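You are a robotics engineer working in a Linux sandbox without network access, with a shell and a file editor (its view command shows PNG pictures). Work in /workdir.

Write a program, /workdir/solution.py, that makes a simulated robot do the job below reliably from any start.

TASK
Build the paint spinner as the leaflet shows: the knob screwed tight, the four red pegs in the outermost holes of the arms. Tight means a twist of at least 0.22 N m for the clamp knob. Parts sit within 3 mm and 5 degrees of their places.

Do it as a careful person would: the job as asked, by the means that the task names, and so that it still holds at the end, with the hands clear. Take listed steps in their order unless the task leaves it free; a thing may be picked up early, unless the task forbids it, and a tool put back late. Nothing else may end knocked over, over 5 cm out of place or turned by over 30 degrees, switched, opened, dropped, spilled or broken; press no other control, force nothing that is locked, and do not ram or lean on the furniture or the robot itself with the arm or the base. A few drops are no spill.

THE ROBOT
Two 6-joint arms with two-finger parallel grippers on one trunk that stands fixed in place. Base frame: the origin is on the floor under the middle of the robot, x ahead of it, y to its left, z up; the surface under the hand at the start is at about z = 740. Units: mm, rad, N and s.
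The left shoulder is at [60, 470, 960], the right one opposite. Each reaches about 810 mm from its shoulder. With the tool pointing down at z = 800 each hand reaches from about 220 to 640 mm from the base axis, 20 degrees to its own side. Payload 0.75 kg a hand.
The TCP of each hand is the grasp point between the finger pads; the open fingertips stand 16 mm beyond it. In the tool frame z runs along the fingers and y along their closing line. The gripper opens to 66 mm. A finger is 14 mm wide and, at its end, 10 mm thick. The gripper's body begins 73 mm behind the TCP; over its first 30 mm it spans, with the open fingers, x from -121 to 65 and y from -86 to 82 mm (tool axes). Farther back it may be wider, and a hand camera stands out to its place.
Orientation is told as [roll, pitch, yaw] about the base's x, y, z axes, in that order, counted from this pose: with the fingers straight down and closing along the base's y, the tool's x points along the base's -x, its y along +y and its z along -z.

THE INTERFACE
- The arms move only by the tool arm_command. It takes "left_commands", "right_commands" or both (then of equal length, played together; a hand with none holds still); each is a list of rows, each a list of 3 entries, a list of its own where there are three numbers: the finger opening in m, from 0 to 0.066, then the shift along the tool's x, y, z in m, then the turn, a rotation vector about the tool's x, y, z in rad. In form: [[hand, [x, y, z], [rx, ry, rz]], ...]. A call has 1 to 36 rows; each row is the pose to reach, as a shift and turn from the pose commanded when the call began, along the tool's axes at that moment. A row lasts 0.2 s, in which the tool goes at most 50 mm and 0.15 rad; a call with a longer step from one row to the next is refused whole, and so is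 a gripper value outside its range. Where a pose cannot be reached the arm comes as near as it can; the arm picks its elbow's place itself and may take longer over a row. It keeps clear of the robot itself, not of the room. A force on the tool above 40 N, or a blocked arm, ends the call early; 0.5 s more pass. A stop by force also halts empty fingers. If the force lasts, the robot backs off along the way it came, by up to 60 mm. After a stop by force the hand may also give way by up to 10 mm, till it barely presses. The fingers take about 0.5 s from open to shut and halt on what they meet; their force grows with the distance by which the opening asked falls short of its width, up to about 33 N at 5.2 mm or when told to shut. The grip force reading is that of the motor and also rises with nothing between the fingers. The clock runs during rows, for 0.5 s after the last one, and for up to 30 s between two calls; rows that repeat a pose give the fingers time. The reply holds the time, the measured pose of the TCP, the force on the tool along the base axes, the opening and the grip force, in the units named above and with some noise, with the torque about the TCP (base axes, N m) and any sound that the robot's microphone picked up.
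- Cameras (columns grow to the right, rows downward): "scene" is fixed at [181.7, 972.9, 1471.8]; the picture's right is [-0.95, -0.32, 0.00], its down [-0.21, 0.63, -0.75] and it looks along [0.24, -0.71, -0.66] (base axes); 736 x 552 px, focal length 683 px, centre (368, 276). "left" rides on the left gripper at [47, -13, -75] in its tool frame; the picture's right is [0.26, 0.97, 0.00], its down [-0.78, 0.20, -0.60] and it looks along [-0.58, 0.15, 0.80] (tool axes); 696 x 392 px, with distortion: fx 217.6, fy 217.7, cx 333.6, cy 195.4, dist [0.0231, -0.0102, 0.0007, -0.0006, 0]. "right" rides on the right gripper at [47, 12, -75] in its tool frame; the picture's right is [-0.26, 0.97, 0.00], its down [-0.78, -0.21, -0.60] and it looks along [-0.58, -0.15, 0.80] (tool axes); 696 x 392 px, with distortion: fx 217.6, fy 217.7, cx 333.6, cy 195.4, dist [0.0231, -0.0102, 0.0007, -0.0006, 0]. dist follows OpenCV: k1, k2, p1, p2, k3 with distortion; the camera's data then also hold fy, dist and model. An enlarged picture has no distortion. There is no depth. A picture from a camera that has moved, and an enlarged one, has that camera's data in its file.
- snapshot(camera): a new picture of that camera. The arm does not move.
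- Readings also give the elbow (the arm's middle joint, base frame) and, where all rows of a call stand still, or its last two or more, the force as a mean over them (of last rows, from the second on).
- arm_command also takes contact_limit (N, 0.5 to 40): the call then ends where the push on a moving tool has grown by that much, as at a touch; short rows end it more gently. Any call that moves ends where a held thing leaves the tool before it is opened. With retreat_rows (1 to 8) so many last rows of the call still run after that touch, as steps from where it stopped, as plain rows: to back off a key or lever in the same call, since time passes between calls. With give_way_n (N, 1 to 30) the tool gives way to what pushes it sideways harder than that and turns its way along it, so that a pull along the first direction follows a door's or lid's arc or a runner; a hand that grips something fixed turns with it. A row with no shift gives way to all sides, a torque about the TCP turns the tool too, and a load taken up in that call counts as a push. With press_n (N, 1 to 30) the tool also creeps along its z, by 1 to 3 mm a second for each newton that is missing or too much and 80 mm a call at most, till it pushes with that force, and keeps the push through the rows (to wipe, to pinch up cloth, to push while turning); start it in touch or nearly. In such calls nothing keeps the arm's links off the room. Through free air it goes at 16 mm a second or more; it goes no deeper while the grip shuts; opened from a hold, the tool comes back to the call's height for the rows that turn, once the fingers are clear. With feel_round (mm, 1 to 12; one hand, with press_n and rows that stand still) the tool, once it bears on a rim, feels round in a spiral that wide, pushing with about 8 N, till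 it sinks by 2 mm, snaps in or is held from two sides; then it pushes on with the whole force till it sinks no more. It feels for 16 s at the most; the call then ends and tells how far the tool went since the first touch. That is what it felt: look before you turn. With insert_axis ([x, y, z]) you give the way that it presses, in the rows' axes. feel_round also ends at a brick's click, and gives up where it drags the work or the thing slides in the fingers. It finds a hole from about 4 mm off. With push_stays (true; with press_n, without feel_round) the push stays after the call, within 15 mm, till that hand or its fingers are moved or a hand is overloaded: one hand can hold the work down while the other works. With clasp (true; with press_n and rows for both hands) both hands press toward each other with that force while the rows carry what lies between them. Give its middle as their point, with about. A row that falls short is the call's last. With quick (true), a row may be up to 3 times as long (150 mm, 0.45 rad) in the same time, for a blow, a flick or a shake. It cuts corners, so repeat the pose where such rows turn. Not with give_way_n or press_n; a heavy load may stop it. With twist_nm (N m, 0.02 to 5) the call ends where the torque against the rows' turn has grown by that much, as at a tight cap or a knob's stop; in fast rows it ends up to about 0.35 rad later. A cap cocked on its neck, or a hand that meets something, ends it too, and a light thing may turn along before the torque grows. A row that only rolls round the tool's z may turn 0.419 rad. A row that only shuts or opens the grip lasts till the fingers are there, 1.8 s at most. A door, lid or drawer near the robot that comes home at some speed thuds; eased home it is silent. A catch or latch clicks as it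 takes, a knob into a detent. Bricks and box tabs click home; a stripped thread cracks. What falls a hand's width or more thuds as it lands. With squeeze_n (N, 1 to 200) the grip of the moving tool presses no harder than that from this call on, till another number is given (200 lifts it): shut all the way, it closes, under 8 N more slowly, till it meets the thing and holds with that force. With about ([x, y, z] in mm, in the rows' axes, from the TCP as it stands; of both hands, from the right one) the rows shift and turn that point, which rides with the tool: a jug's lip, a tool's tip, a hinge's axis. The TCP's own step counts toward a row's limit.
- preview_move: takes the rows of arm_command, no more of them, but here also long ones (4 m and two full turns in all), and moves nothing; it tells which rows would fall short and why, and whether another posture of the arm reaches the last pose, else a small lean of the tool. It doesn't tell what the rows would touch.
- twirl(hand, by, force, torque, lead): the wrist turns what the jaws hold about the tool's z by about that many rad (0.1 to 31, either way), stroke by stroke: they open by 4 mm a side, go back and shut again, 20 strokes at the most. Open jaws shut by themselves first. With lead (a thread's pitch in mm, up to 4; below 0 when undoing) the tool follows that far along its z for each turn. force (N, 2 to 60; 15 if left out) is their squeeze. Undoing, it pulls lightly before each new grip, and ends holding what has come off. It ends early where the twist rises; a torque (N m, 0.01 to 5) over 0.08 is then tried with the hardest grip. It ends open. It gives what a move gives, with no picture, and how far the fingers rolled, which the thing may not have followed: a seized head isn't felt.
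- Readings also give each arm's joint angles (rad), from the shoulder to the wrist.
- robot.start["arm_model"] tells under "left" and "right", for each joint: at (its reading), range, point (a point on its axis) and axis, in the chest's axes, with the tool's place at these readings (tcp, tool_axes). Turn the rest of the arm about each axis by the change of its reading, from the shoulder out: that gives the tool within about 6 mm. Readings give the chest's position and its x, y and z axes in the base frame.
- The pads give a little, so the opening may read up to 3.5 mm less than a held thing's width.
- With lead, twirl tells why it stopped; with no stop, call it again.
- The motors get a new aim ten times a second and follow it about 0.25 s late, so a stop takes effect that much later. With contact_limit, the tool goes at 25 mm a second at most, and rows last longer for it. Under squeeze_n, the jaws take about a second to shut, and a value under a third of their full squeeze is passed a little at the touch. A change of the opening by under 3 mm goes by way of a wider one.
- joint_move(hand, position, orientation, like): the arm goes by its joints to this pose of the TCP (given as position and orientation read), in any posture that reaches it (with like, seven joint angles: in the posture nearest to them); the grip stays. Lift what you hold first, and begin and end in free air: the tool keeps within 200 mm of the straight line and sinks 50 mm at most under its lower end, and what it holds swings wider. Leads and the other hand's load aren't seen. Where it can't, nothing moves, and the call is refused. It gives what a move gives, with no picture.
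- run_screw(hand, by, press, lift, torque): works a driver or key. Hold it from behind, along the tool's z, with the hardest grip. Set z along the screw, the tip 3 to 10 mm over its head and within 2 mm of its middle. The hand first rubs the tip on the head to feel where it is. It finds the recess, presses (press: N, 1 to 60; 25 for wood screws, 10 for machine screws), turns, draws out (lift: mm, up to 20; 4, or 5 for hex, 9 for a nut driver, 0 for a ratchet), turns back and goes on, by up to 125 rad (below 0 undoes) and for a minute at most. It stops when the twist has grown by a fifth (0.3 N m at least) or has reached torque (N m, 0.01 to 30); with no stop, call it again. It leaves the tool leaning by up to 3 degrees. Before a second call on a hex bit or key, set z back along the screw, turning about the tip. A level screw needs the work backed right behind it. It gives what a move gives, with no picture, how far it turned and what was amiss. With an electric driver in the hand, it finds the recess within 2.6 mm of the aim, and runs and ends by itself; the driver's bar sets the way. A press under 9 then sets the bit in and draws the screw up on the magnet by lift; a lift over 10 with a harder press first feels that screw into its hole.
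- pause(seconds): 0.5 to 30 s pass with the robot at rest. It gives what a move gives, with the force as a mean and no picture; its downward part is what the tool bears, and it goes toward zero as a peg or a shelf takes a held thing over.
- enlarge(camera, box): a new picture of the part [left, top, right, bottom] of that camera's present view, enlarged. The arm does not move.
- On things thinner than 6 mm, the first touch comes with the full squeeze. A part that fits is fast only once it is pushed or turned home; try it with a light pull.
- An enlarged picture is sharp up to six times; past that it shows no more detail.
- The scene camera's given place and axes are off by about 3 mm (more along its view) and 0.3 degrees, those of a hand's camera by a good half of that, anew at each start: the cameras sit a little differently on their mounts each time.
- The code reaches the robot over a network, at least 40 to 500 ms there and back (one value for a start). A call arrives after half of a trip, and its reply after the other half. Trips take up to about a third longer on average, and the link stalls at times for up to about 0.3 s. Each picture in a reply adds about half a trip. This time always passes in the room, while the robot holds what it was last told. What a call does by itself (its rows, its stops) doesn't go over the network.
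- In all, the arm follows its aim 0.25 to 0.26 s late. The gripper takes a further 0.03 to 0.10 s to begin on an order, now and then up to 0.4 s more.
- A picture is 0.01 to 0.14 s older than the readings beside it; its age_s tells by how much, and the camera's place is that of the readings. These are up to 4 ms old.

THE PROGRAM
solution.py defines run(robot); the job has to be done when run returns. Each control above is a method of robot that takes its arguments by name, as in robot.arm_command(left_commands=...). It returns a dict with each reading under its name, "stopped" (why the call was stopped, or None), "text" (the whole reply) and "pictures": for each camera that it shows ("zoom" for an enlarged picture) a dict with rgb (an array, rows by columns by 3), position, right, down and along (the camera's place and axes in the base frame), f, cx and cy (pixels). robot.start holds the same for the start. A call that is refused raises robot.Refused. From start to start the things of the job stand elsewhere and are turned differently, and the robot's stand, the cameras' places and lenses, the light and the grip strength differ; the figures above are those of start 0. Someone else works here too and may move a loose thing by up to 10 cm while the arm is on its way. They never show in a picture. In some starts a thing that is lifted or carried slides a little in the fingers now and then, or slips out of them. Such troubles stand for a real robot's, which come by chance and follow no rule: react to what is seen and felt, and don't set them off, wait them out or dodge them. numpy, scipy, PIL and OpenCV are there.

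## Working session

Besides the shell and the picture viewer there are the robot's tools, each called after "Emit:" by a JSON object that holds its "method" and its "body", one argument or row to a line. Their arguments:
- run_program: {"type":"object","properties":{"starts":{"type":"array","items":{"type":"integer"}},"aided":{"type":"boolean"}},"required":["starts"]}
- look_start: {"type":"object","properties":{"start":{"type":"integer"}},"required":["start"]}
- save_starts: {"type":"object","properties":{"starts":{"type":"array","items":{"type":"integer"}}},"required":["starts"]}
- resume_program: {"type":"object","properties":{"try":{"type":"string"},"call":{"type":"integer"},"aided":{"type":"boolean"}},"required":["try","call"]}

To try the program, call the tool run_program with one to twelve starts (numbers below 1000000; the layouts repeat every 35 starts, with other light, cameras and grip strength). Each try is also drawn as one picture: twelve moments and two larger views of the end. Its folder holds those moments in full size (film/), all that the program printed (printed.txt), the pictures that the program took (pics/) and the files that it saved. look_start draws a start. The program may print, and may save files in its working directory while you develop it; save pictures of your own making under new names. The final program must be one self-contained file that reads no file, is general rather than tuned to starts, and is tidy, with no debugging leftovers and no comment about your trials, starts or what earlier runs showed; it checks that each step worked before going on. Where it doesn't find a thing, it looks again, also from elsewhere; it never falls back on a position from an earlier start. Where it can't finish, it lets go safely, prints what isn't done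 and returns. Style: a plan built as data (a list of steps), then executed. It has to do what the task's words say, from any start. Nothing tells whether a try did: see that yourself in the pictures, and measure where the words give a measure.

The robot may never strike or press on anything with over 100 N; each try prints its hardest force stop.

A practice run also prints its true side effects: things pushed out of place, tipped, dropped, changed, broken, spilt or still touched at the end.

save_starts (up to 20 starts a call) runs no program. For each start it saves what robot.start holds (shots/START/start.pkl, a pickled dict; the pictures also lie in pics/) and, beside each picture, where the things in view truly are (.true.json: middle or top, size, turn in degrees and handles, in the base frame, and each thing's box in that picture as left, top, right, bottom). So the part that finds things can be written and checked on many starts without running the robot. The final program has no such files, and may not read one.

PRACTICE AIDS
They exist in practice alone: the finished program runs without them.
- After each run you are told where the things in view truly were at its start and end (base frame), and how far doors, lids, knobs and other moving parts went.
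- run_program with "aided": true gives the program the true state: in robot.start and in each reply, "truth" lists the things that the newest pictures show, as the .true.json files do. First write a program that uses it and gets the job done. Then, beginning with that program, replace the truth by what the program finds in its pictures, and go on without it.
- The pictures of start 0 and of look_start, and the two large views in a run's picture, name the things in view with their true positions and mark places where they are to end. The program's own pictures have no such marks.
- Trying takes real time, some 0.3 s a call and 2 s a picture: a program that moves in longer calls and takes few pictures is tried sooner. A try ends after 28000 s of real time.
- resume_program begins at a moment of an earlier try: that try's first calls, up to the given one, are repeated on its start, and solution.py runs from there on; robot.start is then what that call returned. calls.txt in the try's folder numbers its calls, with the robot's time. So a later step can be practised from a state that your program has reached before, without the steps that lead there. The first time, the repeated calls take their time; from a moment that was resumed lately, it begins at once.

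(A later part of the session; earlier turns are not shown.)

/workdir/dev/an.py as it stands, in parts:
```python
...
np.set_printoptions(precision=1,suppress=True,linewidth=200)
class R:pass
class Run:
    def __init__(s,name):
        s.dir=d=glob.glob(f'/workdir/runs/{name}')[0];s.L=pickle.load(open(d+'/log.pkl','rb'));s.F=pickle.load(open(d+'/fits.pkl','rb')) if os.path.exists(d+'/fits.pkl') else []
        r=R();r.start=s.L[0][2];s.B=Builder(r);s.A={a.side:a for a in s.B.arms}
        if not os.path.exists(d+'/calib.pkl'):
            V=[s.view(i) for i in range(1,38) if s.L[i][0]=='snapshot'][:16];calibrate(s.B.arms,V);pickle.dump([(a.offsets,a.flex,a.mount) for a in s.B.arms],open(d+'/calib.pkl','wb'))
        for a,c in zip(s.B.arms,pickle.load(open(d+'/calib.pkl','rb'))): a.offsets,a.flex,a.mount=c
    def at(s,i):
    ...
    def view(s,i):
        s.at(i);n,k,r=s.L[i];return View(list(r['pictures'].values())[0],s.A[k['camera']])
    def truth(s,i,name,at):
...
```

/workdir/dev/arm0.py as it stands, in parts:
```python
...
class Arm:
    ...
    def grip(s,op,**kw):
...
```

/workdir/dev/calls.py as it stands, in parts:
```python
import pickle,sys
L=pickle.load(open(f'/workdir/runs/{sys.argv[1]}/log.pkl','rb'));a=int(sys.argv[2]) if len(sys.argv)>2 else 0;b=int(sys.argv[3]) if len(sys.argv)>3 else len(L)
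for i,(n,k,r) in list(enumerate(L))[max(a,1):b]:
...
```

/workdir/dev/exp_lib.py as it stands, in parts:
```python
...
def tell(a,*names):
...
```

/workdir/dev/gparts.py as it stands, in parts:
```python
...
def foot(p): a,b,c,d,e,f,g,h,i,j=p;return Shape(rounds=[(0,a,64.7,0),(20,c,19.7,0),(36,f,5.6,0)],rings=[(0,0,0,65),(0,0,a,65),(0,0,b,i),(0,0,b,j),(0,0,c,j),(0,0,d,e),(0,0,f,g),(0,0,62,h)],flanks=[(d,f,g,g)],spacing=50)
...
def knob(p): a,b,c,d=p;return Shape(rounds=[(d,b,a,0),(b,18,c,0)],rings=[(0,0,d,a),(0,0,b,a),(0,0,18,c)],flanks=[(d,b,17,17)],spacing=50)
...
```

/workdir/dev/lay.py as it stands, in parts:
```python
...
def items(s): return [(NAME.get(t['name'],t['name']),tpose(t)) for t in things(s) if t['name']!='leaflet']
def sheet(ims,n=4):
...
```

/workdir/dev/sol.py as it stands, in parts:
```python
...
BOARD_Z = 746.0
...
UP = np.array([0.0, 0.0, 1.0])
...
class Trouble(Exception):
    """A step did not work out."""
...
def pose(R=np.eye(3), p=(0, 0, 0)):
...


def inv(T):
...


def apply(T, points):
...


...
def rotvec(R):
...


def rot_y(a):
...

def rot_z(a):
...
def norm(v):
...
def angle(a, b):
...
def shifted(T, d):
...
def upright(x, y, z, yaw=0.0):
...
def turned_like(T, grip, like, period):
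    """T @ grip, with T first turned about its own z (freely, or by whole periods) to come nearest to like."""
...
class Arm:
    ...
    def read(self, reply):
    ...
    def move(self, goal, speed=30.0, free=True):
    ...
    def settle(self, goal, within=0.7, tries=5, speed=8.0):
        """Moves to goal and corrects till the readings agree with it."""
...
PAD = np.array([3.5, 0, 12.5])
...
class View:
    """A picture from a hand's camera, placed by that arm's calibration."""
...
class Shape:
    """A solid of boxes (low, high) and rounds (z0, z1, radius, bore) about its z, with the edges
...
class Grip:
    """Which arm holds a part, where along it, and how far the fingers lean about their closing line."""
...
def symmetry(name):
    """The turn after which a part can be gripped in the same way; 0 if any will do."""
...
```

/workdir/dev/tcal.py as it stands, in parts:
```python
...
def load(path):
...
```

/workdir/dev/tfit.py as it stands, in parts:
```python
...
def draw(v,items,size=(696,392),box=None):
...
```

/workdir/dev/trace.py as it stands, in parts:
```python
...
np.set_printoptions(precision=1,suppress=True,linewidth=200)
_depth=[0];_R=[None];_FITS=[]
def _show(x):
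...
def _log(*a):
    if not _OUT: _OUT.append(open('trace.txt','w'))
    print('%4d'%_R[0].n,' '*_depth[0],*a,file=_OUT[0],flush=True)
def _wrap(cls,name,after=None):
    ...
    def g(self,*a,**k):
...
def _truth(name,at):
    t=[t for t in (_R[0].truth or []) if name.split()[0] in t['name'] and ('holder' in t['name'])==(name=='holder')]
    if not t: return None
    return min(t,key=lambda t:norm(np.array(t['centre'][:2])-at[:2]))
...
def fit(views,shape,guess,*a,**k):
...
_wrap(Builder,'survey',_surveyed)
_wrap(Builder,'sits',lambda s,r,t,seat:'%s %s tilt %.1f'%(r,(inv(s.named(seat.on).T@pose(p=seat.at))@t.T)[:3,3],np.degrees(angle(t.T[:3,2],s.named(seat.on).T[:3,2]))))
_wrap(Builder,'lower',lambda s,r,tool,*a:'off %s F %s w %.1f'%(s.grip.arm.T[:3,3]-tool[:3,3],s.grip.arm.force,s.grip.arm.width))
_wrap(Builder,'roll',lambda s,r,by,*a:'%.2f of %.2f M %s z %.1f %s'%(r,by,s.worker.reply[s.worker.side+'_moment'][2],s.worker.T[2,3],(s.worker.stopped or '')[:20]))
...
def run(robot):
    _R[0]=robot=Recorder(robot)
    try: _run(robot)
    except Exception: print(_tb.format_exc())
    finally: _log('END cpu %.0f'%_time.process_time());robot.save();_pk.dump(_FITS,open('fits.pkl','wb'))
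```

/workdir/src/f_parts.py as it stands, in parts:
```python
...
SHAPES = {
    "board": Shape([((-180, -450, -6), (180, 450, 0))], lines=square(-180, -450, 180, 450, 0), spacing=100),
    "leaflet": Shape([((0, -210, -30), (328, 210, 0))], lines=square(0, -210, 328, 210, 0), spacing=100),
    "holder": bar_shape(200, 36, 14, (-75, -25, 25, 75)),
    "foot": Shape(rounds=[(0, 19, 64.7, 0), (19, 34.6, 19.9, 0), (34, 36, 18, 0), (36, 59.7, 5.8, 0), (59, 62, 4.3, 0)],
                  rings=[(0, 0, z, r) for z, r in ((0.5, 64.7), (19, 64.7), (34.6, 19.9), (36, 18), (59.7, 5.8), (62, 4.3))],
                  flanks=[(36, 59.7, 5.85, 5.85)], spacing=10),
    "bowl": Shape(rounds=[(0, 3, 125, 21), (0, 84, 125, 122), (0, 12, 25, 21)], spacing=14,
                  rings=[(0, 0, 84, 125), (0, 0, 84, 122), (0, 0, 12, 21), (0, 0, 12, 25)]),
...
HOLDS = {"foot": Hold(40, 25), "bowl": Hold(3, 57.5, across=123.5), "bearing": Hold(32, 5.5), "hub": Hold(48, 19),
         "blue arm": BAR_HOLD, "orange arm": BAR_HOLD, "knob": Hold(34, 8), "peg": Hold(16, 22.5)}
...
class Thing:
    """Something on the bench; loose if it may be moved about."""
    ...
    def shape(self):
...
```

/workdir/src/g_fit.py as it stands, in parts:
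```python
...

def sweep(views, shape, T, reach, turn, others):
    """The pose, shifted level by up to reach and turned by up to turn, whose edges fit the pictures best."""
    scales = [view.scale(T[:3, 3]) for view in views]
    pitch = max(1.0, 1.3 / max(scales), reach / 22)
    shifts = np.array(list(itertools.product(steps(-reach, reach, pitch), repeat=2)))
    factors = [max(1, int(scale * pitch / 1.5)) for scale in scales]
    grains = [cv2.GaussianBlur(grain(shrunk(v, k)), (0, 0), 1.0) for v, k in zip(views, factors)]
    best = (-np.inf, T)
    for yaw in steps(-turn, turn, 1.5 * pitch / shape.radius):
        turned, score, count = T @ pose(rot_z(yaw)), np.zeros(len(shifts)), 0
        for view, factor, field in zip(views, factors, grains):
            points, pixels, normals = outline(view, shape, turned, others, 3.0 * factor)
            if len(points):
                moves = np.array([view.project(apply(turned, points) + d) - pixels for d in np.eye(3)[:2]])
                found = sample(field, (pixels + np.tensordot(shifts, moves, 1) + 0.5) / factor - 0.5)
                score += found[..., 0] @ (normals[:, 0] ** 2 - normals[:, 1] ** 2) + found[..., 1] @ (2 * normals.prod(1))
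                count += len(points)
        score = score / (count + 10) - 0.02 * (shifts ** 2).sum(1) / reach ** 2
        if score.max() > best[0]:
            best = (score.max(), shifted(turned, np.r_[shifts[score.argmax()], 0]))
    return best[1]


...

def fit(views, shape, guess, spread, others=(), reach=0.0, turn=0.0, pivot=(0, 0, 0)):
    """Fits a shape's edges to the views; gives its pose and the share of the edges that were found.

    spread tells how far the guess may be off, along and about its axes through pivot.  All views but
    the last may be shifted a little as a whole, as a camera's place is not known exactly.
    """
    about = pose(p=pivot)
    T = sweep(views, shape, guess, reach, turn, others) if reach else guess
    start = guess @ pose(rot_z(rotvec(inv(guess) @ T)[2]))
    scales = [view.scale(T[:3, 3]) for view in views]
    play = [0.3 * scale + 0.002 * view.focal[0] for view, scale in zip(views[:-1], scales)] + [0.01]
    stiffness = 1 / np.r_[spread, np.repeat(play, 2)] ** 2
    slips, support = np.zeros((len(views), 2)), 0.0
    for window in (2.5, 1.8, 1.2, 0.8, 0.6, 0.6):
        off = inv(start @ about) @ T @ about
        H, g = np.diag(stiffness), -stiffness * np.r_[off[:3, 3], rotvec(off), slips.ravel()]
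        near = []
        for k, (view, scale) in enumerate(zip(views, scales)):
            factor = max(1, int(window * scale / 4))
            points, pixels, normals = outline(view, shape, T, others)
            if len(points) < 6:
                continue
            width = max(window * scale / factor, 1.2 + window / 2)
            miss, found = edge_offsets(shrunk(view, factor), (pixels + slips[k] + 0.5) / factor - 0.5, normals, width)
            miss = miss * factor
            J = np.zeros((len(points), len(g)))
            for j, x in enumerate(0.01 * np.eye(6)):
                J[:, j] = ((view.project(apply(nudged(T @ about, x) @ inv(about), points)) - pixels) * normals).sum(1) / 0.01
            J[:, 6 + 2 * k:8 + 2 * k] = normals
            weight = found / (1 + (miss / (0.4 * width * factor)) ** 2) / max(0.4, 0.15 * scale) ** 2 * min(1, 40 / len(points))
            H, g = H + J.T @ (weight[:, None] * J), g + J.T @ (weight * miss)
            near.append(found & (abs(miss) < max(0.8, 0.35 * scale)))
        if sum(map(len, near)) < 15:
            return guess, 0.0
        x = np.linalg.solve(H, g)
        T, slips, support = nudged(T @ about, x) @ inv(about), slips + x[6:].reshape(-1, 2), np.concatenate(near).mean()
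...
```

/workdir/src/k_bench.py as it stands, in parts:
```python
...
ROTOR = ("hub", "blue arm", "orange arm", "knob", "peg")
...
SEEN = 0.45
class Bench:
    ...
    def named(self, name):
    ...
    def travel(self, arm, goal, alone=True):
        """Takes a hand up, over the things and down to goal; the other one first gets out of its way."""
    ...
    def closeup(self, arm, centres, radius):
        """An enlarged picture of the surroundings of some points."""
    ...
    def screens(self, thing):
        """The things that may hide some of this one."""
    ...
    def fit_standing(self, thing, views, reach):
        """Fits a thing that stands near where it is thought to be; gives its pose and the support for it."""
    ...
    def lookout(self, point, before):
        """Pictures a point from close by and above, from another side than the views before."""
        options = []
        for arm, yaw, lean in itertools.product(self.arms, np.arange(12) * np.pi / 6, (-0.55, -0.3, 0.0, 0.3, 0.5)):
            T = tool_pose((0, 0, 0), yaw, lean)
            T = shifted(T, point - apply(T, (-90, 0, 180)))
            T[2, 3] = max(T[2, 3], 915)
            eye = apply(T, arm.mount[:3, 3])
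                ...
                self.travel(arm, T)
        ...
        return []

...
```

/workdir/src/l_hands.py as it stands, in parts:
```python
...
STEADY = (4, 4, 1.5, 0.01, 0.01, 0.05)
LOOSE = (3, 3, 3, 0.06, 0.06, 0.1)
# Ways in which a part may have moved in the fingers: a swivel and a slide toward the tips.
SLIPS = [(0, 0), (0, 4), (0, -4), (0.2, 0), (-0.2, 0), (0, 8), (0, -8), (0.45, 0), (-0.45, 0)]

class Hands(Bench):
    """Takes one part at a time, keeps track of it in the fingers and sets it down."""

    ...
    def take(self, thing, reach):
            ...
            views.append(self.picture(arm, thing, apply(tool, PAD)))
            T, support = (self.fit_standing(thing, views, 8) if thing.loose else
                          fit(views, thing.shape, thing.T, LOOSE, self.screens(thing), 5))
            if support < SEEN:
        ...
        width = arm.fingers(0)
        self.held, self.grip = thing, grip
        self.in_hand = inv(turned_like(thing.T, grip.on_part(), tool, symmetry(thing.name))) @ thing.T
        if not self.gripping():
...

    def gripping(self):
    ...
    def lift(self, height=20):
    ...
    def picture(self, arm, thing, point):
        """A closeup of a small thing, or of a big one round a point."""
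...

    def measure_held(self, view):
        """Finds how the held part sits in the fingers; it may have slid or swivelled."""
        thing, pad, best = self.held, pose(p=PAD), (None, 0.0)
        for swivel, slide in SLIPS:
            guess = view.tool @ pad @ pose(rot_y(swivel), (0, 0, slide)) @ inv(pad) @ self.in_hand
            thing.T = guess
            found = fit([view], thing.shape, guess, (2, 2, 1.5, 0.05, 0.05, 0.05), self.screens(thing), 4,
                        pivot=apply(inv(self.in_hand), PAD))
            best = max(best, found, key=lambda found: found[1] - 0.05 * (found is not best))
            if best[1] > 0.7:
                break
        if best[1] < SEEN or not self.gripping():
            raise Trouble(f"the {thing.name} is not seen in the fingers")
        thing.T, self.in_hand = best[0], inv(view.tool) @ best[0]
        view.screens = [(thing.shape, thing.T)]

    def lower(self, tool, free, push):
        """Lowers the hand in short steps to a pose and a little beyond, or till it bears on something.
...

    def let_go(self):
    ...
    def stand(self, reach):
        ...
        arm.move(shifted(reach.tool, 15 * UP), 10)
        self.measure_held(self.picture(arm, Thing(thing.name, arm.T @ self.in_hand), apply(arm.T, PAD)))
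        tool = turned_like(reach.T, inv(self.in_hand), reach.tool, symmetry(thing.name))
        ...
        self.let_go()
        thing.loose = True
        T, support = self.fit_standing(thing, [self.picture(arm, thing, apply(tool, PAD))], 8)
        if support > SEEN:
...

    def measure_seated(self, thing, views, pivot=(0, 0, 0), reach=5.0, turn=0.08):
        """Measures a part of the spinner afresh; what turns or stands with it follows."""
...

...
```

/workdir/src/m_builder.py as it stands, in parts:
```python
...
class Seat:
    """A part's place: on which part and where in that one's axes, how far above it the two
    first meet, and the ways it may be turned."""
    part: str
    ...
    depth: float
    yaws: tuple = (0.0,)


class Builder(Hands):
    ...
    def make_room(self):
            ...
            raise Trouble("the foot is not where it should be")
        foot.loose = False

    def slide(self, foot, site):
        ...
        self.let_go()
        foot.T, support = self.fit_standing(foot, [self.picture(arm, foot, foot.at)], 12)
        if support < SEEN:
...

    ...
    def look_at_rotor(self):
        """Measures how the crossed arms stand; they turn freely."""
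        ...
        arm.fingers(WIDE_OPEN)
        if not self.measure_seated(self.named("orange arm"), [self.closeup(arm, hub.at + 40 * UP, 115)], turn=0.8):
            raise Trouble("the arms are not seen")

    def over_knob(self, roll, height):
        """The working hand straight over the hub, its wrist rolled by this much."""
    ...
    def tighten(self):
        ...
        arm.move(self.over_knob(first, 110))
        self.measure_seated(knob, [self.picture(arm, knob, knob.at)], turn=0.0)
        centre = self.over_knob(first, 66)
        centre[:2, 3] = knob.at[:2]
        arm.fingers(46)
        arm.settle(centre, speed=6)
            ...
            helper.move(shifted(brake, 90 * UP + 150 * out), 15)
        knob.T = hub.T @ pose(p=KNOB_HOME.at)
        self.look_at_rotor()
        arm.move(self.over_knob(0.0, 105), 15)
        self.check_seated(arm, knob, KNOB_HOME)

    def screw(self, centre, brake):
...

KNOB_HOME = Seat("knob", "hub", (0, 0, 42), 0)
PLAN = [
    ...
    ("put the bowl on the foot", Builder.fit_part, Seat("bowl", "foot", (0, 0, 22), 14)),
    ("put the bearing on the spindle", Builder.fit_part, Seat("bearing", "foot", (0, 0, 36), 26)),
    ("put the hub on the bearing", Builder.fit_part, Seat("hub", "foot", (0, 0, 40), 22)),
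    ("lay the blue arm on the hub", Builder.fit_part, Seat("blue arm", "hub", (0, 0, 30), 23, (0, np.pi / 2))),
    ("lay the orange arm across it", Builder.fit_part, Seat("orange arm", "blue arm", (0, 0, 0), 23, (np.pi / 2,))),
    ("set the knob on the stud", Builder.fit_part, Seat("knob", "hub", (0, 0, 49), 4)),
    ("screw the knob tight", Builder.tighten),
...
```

View /workdir/tmp/a.png

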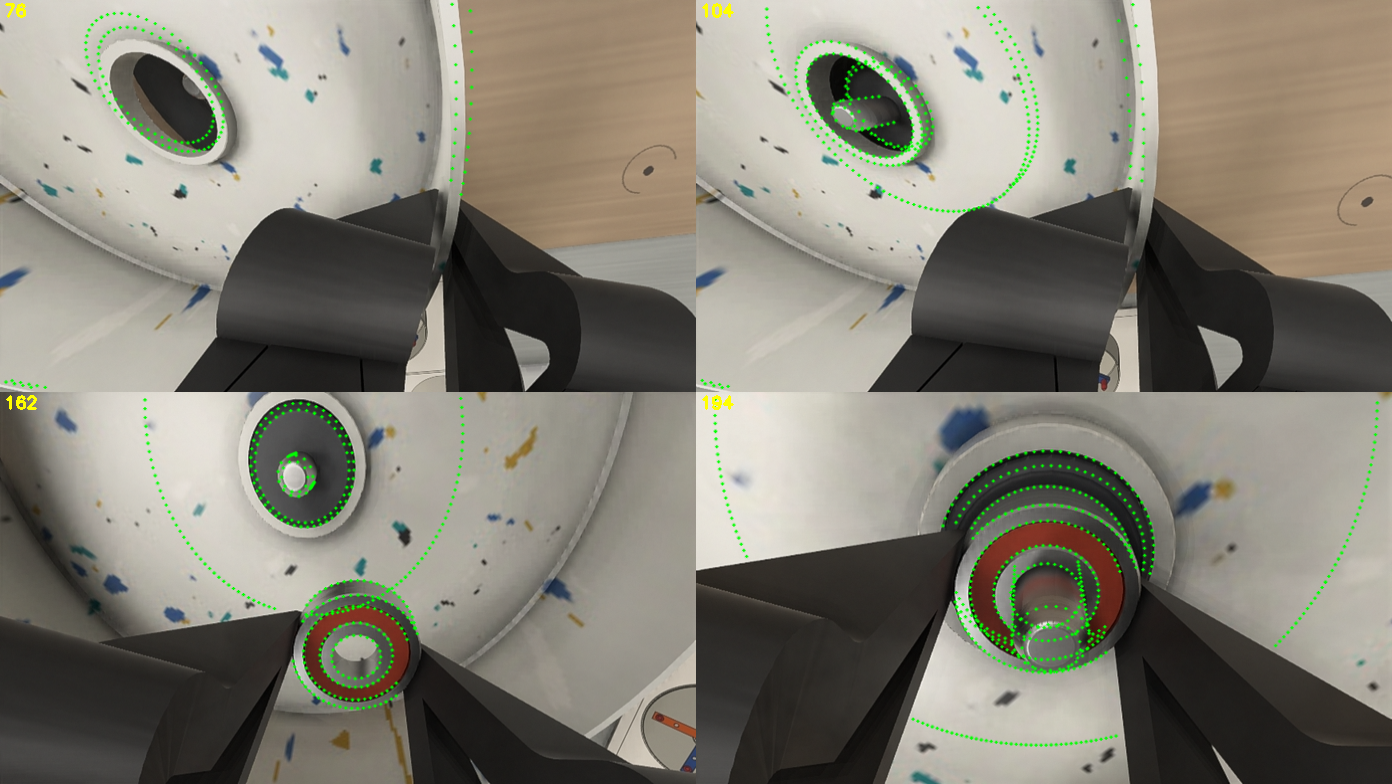

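```bash
cd /workdir && df -h /workdir | tail -1 && du -sh runs && python3 - <<'E'
def sub(f,a,b,n=1):
    s=open(f).read();assert a in s,(f,a);open(f,'w').write(s.replace(a,b,n))
f='src/g_fit.py'
sub(f,'''def sweep(views, shape, T, reach, turn, others):
    """The pose, shifted level by up to reach and turned by up to turn, whose edges fit the pictures best."""''',
'''def sweep(views, shape, T, reach, turn, pivot, others):
    """The turn about the pivot's z, up to turn, and the level shift, up to reach, that fit the pictures best."""''')
sub(f,'best = (-np.inf, T)','best = (-np.inf, T, np.zeros(3))')
sub(f,'T @ pose(rot_z(yaw)), np.zeros(len(shifts)), 0','T @ pivot @ pose(rot_z(yaw)) @ inv(pivot), np.zeros(len(shifts)), 0')
sub(f,'''            best = (score.max(), shifted(turned, np.r_[shifts[score.argmax()], 0]))
    return best[1]''','''            best = (score.max(), turned, np.r_[shifts[score.argmax()], 0])
    return best[1:]''')
sub(f,'pivot=(0, 0, 0)):','pivot=np.eye(4)):')
sub(f,'''    spread tells how far the guess may be off, along and about its axes through pivot.  All views but
    the last may be shifted a little as a whole, as a camera's place is not known exactly.
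    """
    about = pose(p=pivot)
    T = sweep(views, shape, guess, reach, turn, others) if reach else guess
    start = guess @ pose(rot_z(rotvec(inv(guess) @ T)[2]))
''','''    spread tells how far the guess may be off, along and about the axes of pivot, a pose on the shape.
    All views but the last may be shifted a little as a whole, as a camera's place is not known exactly.
    """
    start, shift = sweep(views, shape, guess, reach, turn, pivot, others)
    T = shifted(start, shift)
''')
s=open(f).read().replace('start @ about) @ T @ about','start @ pivot) @ T @ pivot').replace('T @ about, x) @ inv(about)','T @ pivot, x) @ inv(pivot)').replace('reach=0.0, turn','reach=4.0, turn');open(f,'w').write(s)
sub('src/f_parts.py','''    "bowl": Shape(''','''    "spindle": Shape(rounds=[(36, 59.7, 5.8, 0), (59, 62, 4.3, 0)], flanks=[(36, 59.7, 5.85, 5.85)],
                     rings=[(0, 0, 59.7, 5.8), (0, 0, 62, 4.3)]),
    "bowl": Shape(''')
sub('src/k_bench.py','apply(T, (-90, 0, 180))','apply(T, (-20, 0, 180))')

s=open('src/l_hands.py').read()
a=s.index('    def measure_held');b=s.index('    def lower')
s=s[:a]+'''    def measure_held(self, view):
        """Finds how the held part sits in the fingers; it may have slid or swivelled between the pads."""
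        thing, best = self.held, (None, 0.0)
        spread, reach, turn = (IN_FINGERS, 4, 0.0) if thing.name != "bowl" else (BY_THE_RIM, 2, 0.13)
        for swivel, slide in SLIPS:
            in_hand = pose(rot_y(swivel), PAD + (0, 0, slide)) @ pose(p=-PAD) @ self.in_hand
            thing.T = view.tool @ in_hand
            T, support = fit([view], thing.shape, thing.T, spread, self.screens(thing), reach, turn, inv(in_hand) @ pose(p=PAD))
            best = (T, support) if support > best[1] + 0.05 else best
            if best[1] > 0.68:
                break
        if best[1] < SEEN or not self.gripping():
            raise Trouble(f"the {thing.name} is not seen in the fingers")
        thing.T, self.in_hand = best[0], inv(view.tool) @ best[0]
        view.screens = [(thing.shape, thing.T)]

'''+s[b:]
s=s.replace('''# Ways in which''','''IN_FINGERS = (2, 1, 1.5, 0.006, 0.04, 0.006)
BY_THE_RIM = (2, 0.7, 2, 0.02, 0.04, 0.02)
ON_ITS_SEAT = (0.5, 0.5, 4, 0.02, 0.02, 0.1)
# Ways in which''')
a=s.index('    def measure_seated')
s=s[:a]+'''    def locate(self, seat, views, reach=5.0, turn=0.06):
        """Measures a seat by the part that carries it; gives its pose, or None if it is not seen.
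        The spinner as a whole is taken to have shifted and turned as that part has."""
        parent, pivot = self.named(seat.on), pose(p=seat.at)
        spins = parent.name in ROTOR
        spread = (4, 4, 1.2, 0.012, 0.012, 0.1) if spins else (4, 4, 1.0, 0.003, 0.003, 0.1)
        T, support = fit(views, SHAPES[seat.sight or seat.on], parent.T, spread, self.screens(parent), reach, turn * spins)
        if support < SEEN:
            return None
        axis, moved = pose(p=parent.at), np.r_[T[:2, 3] - parent.at[:2], 0]
        spin = axis @ pose(rot_z(rotvec(inv(parent.T) @ T)[2])) @ inv(axis)
        for thing in self.things:
            if thing.name in HOLDS and not thing.loose:
                thing.T = shifted(spin @ thing.T if thing.name in ROTOR else thing.T, moved)
        return T @ pivot

    def seat(self, seat, reach):
        """Lines the held part up over its seat by sight, lowers it on and lets go."""
        arm, thing, parent, tool = self.grip.arm, self.held, self.named(seat.on), reach.tool
        turn = pose((inv(parent.T) @ reach.T)[:3, :3])
        over = (seat.depth + 13) * UP
        for attempt in range(3):
            views = []
            if thing.name != "bowl":
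                self.travel(arm, shifted(tool, over) @ pose(p=(-15, 38 * arm.sign, -30)))
                views = [self.closeup(arm, apply(parent.T, seat.at), 20 if seat.sight else 45)]
                views[0].screens = [(thing.shape, arm.T @ self.in_hand)]
                target = self.locate(seat, views, 7, 0.8 if parent.name == "hub" else 0.15)
                if target is None:
                    raise Trouble(f"the {parent.name} is not seen")
                tool = turned_like(target @ turn, inv(self.in_hand), tool, symmetry(thing.name))
                arm.move(shifted(tool, over + 20 * UP), 12)
            else:
                self.travel(arm, shifted(tool, over + 20 * UP))
                self.measure_held(self.held_picture())
                target = parent.T @ pose(p=seat.at)
                tool = turned_like(target, inv(self.in_hand), tool, 0.0)
            for _ in range(3):
                arm.settle(shifted(tool, over), 1.5, 2, 6)
                view = self.held_picture()
                self.measure_held(view)
                target = first_of(self.locate(seat, views + [view], 2 if views else 6), target)
                before, tool = tool, turned_like(target @ turn, inv(self.in_hand), tool, symmetry(thing.name))
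                if norm(tool[:3, 3] - before[:3, 3]) < 5:
                    break
            arm.settle(shifted(tool, (seat.depth + 3) * UP), 0.6, 4, 4)
            self.lower(tool, seat.depth + 1, 1.5 if thing.name == "peg" else 3)
            view = self.held_picture()
            self.measure_held(view)
            target = first_of(self.locate(seat, [view], 3), target)
            if sits(thing.T, target):
                break
            self.lift(seat.depth + 8)
        else:
            raise Trouble(f"the {thing.name} does not go on")
        self.let_go()
        self.check_seated(arm, thing, seat, target)

    def held_picture(self):
        arm, thing = self.grip.arm, self.held
        if thing.name == "bowl":
            return self.closeup(arm, [apply(arm.T @ self.in_hand, 10 * UP), apply(arm.T, PAD)], 45)
        return self.closeup(arm, apply(arm.T @ self.in_hand, 10 * UP), 50 if symmetry(thing.name) else 36)

    def check_seated(self, arm, thing, seat, target):
        """Looks whether a part that was let go sits in its place, and notes it as a part of the spinner."""
        thing.loose, parent = True, self.named(seat.on)
        view = self.closeup(arm, target[:3, 3] + 10 * UP, 130 if thing.name == "bowl" else 50)
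        target = first_of(self.locate(seat, [view]), target)
        guess = turned_like(target, np.eye(4), thing.T, 0.0)
        T, support = fit([view], thing.shape, guess, ON_ITS_SEAT if thing.name != "bowl" else STEADY, self.screens(thing),
                         2, 0.8 if thing.name == "hub" else 0.0)
        if support < SEEN or not sits(T, target):
            raise Trouble(f"the {thing.name} is not in its place")
        thing.T, thing.loose = turned_like(parent.T @ pose(p=seat.at), np.eye(4), T, 0.0), False
'''
s=s.replace('''class Hands(Bench):''','''def first_of(measured, assumed):
    return assumed if measured is None else measured


def sits(T, target):
    """Whether a part at T is in its place, as far as pictures tell."""
    off = inv(target) @ T
    return norm(off[:2, 3]) < 2.5 and abs(off[2, 3]) < 2.8 and angle(off[:3, 2], UP) < 0.08


class Hands(Bench):''')
s=s.replace('''        self.measure_held(self.picture(arm, Thing(thing.name, arm.T @ self.in_hand), apply(arm.T, PAD)))''','''        self.measure_held(self.held_picture())''')
s=s.replace('''            T, support = (self.fit_standing(thing, views, 8) if thing.loose else
                          fit(views, thing.shape, thing.T, LOOSE, self.screens(thing), 5))''','''            T, support = (self.fit_standing(thing, views, 8) if thing.at[2] < BOARD_Z + 10 else
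                          fit(views, thing.shape, thing.T, LOOSE, self.screens(thing), 5))''')
s=s.replace("        self.held, self.grip = thing, grip\n","        self.held, self.grip, thing.loose = thing, grip, True\n").replace("        thing.loose = True\n        T, support = self.fit_standing","        T, support = self.fit_standing")
open('src/l_hands.py','w').write(s)

f='src/m_builder.py'
sub(f,'''    first meet, and the ways it may be turned."""''','''    first meet, the ways it may be turned, and what is to be seen of that part if not all of it."""''')
sub(f,'''    yaws: tuple = (0.0,)
''','''    yaws: tuple = (0.0,)
    sight: str = ""
''')
sub(f,'''        if not self.measure_seated(self.named("orange arm"), [self.closeup(arm, hub.at + 40 * UP, 115)], turn=0.8):''','''        if self.locate(KNOB_HOME, [self.closeup(arm, hub.at + 40 * UP, 115)], turn=0.8) is None:''')
sub(f,'''        self.measure_seated(knob, [self.picture(arm, knob, knob.at)], turn=0.0)
        centre = self.over_knob(first, 66)
        centre[:2, 3] = knob.at[:2]
''','''        self.locate(KNOB_HOME, [self.closeup(arm, knob.at, 60)])
        centre = self.over_knob(first, 66)
''')
sub(f,'''        knob.T = hub.T @ pose(p=KNOB_HOME.at)
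        self.look_at_rotor()
        arm.move(self.over_knob(0.0, 105), 15)
        self.check_seated(arm, knob, KNOB_HOME)
''','''        knob.T = self.named(KNOB_HOME.on).T @ pose(p=KNOB_HOME.at)
        self.look_at_rotor()
        arm.move(self.over_knob(0.0, 95), 15)
        self.check_seated(arm, knob, KNOB_HOME, knob.T)
''')
sub(f,'Seat("knob", "hub", (0, 0, 42), 0)','Seat("knob", "orange arm", (0, 0, 12), 0)')
sub(f,'Seat("knob", "hub", (0, 0, 49), 4)','Seat("knob", "orange arm", (0, 0, 19), 4)')
sub(f,'(0, 0, 36), 26)','(0, 0, 36), 26, sight="spindle")')
sub(f,'(0, 0, 40), 22)','(0, 0, 40), 22, sight="spindle")')
sub(f,'''        foot.loose = False
''','''        foot.T, foot.loose = upright(*foot.at[:2], BOARD_Z), False
''')
f='dev/trace.py'
s=open(f).read();a=s.index("_wrap(Builder,'sits'");b=s.index("_wrap(Builder,'lower'")
s=s[:a]+'''_sits=sits
def sits(T,target):
    r=_sits(T,target);_log('sits',r,(inv(target)@T)[:3,3],'tilt %.1f'%np.degrees(angle(T[:3,2],target[:3,2])));return r
'''+s[b:]
s=s.replace("    t=[t for t in (_R[0].truth","    name=name.replace('spindle','foot');t=[t for t in (_R[0].truth")
s=s.replace("_log('END cpu %.0f'%_time.process_time());robot.save();","_log('END cpu %.0f real %.0f'%(_time.process_time(),_time.time()-_T0));robot.save();").replace("_depth=[0];","_T0=_time.time();_depth=[0];")
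s=s.replace("    except Exception: print(_tb.format_exc())","    except Exception: print(_tb.format_exc()[-900:]);_log(_tb.format_exc())")
s=s.replace("print('%4d'%_R[0].n,","print('%4d %4.0f'%(_R[0].n,_R[0].t),")
open(f,'w').write(s)
E
cat > dev/rec.py <<'E'


# ---- dev recorder; REPLAY=(folder, n) repeats the first n replies of that try (use with resume_program call=n)
import pickle as _pk, traceback as _tb, time as _time, os as _os
REPLAY=None
def _pack(r): return dict(r,pictures={c:dict(p,rgb=cv2.imencode('.png',p['rgb'],[cv2.IMWRITE_PNG_COMPRESSION,1])[1]) for c,p in (r.get('pictures') or {}).items()})
def _unpack(r): return dict(r,pictures={c:dict(p,rgb=cv2.imdecode(p['rgb'],1) if p['rgb'].ndim<3 else p['rgb']) for c,p in (r.get('pictures') or {}).items()})
def _read(path):
    f=open(path,'rb')
    while True:
        try: x=_pk.load(f)
        except EOFError: return
        yield from (x if isinstance(x,list) else [x])
class Recorder:
    def __init__(s,robot):
        s.r=robot;s.Refused=robot.Refused;s.warned=False;s.start=robot.start;s.upto=0;s.t=0
        if REPLAY: s.old=_read(f'/workdir/runs/{REPLAY[0]}/log.pkl');s.upto=REPLAY[1];s.start=_unpack(next(s.old)[2])
        s.f=open('log.pkl','wb');_pk.dump(('start',{},_pack(s.start)),s.f);s.n=0;s.truth=s.start.get('truth')
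    def __getattr__(s,name):
        def call(**kw):
            if s.n<s.upto:
                n,k,r=next(s.old);r=_unpack(r)
                if (n!=name or sorted(k)!=sorted(kw)) and not s.warned: s.warned=True;print('REPLAY MISMATCH at',s.n+1,n,name)
                for key in kw:
                    if key.endswith('_commands') and key in k: kw[key][:]=k[key]
                kw=k
            else: r=getattr(s.r,name)(**kw)
            s.n+=1;_pk.dump((name,kw,_pack(r)),s.f);s.t=r.get('time_s',s.t)
            if r.get('truth'): s.truth=r['truth']
            return r
        return call
    def save(s): s.f.close()
E
python3 - <<'E'
def sub(f,a,b,n=1):
    s=open(f).read();assert a in s,(f,a);open(f,'w').write(s.replace(a,b,n))
f='/workdir/dev/an.py'
sub(f,"s.L=pickle.load(open(d+'/log.pkl','rb'))","s.L=list(_read(d+'/log.pkl'))")
sub(f,"class R:pass","class R:pass\nexec(open('/workdir/dev/rec.py').read())")
sub(f,"r.start=s.L[0][2]","r.start=_unpack(s.L[0][2])")
sub(f,"View(list(r['pictures'].values())[0]","View(list(_unpack(r)['pictures'].values())[0]")
sub('/workdir/dev/calls.py',"L=pickle.load(open(f'/workdir/runs/{sys.argv[1]}/log.pkl','rb'))","exec(open('/workdir/dev/rec.py').read());L=list(_read(f'/workdir/runs/{sys.argv[1]}/log.pkl'))")
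E
python3 build.py dev/rec.py dev/trace.py; python3 - <<'E'
import sys;sys.path.insert(0,'dev')
from an import *
ims=[]
for name,i in(('026_start4',76),('026_start22',69)):
    r=Run(name);v=r.view(i);B=r.B;g=[f for f in r.F if f[0]==i][0][2];B.held=Thing('bowl',g,True);B.grip=Grip(v.arm,'bowl',0,0);B.in_hand=inv(v.tool)@g;t=time.time();B.measure_held(v)
    print(B.held.at-g[:3,3],B.held.at+42*UP-r.truth(i,'bowl',g[:3,3])['centre'],np.degrees(rotvec(inv(g)@B.held.T)),time.time()-t);v.screens=[];ims.append(draw(v,[(SHAPES['bowl'],B.held.T,())]))
sheet(ims,2)
E
```

```text
/dev/vda        252G  2.9G   79G   4% /
1.4G	runs
[ 7.  -4.4 -3. ] [-2.1 -3.2 -3.8] [-0.1  0.3  4. ] 0.6130392551422119
[10.6 -6.8 -2.8] [-1.  -5.1 -3.4] [-0.1  0.5  6. ] 0.4818880558013916
```

View /workdir/tmp/a.png

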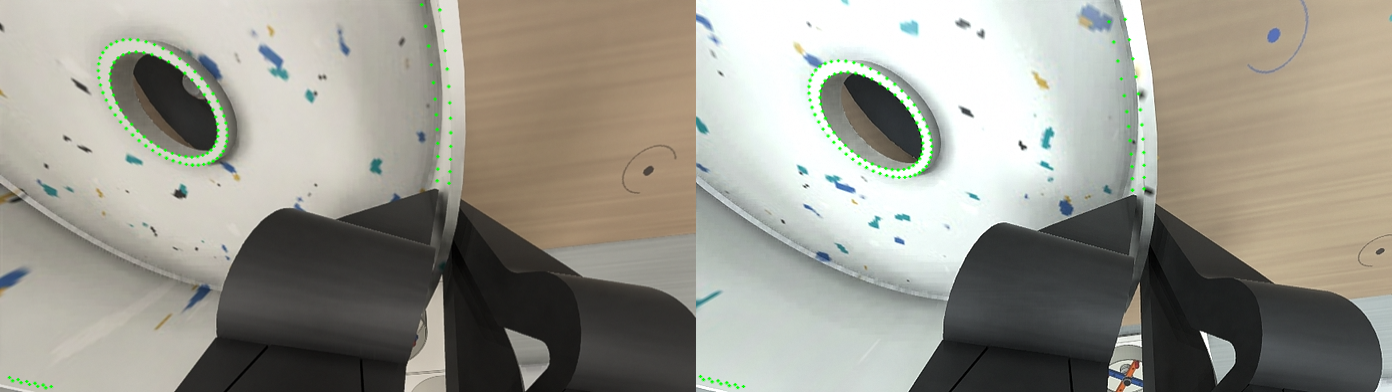

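```bash
cd /workdir && wc -l src/* dev/* && ls runs | tail -20
```

```text
   108 src/a_geometry.py
   178 src/b_arm.py
    88 src/c_view.py
   104 src/e_shapes.py
   111 src/f_parts.py
    96 src/g_fit.py
   118 src/h_calibration.py
    46 src/i_search.py
   172 src/j_planner.py
   178 src/k_bench.py
   210 src/l_hands.py
   267 src/m_builder.py
    30 dev/an.py
    68 dev/arm0.py
    22 dev/brk.py
    30 dev/bundle.py
    45 dev/cal1.py
    33 dev/cal2.py
     1 dev/cal22.py
    25 dev/cal3.py
     5 dev/calls.py
    34 dev/carve.py
    14 dev/exp_geo.py
    10 dev/exp_hand.py
    49 dev/exp_lib.py
    15 dev/exp_p1.py
    15 dev/exp_p2.py
    17 dev/exp_p3.py
     8 dev/exp_p4.py
    30 dev/exp_p5.py
    17 dev/exp_p6.py
    14 dev/exp_survey.py
     6 dev/exp_survey2.py
     6 dev/film.py
    16 dev/fing.py
    35 dev/fr.py
    28 dev/geo0.py
    19 dev/gfing.py
    28 dev/gparts.py
    10 dev/halfpx.py
    15 dev/jt.py
    21 dev/kin0.py
    21 dev/lay.py
     6 dev/mont.py
    10 dev/plot.py
    32 dev/rec.py
  1676 dev/sol.py
    28 dev/tcal.py
    29 dev/tcal2.py
    25 dev/tcol.py
    11 dev/tdet.py
    35 dev/tfit.py
    36 dev/tplan.py
    64 dev/trace.py
    12 dev/tru.py
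    98 dev/v0.py
     8 dev/zooms.py
  4433 total
010_start22
010_start4
010_start6
011_start22
012_start22
013_start22
014_start22
015_start22
016_start22
017_start22
018_start22
019_start22
020_start22
021_start22
022_start22
023_start22
024_start22
025_start22
026_start22
026_start4
```

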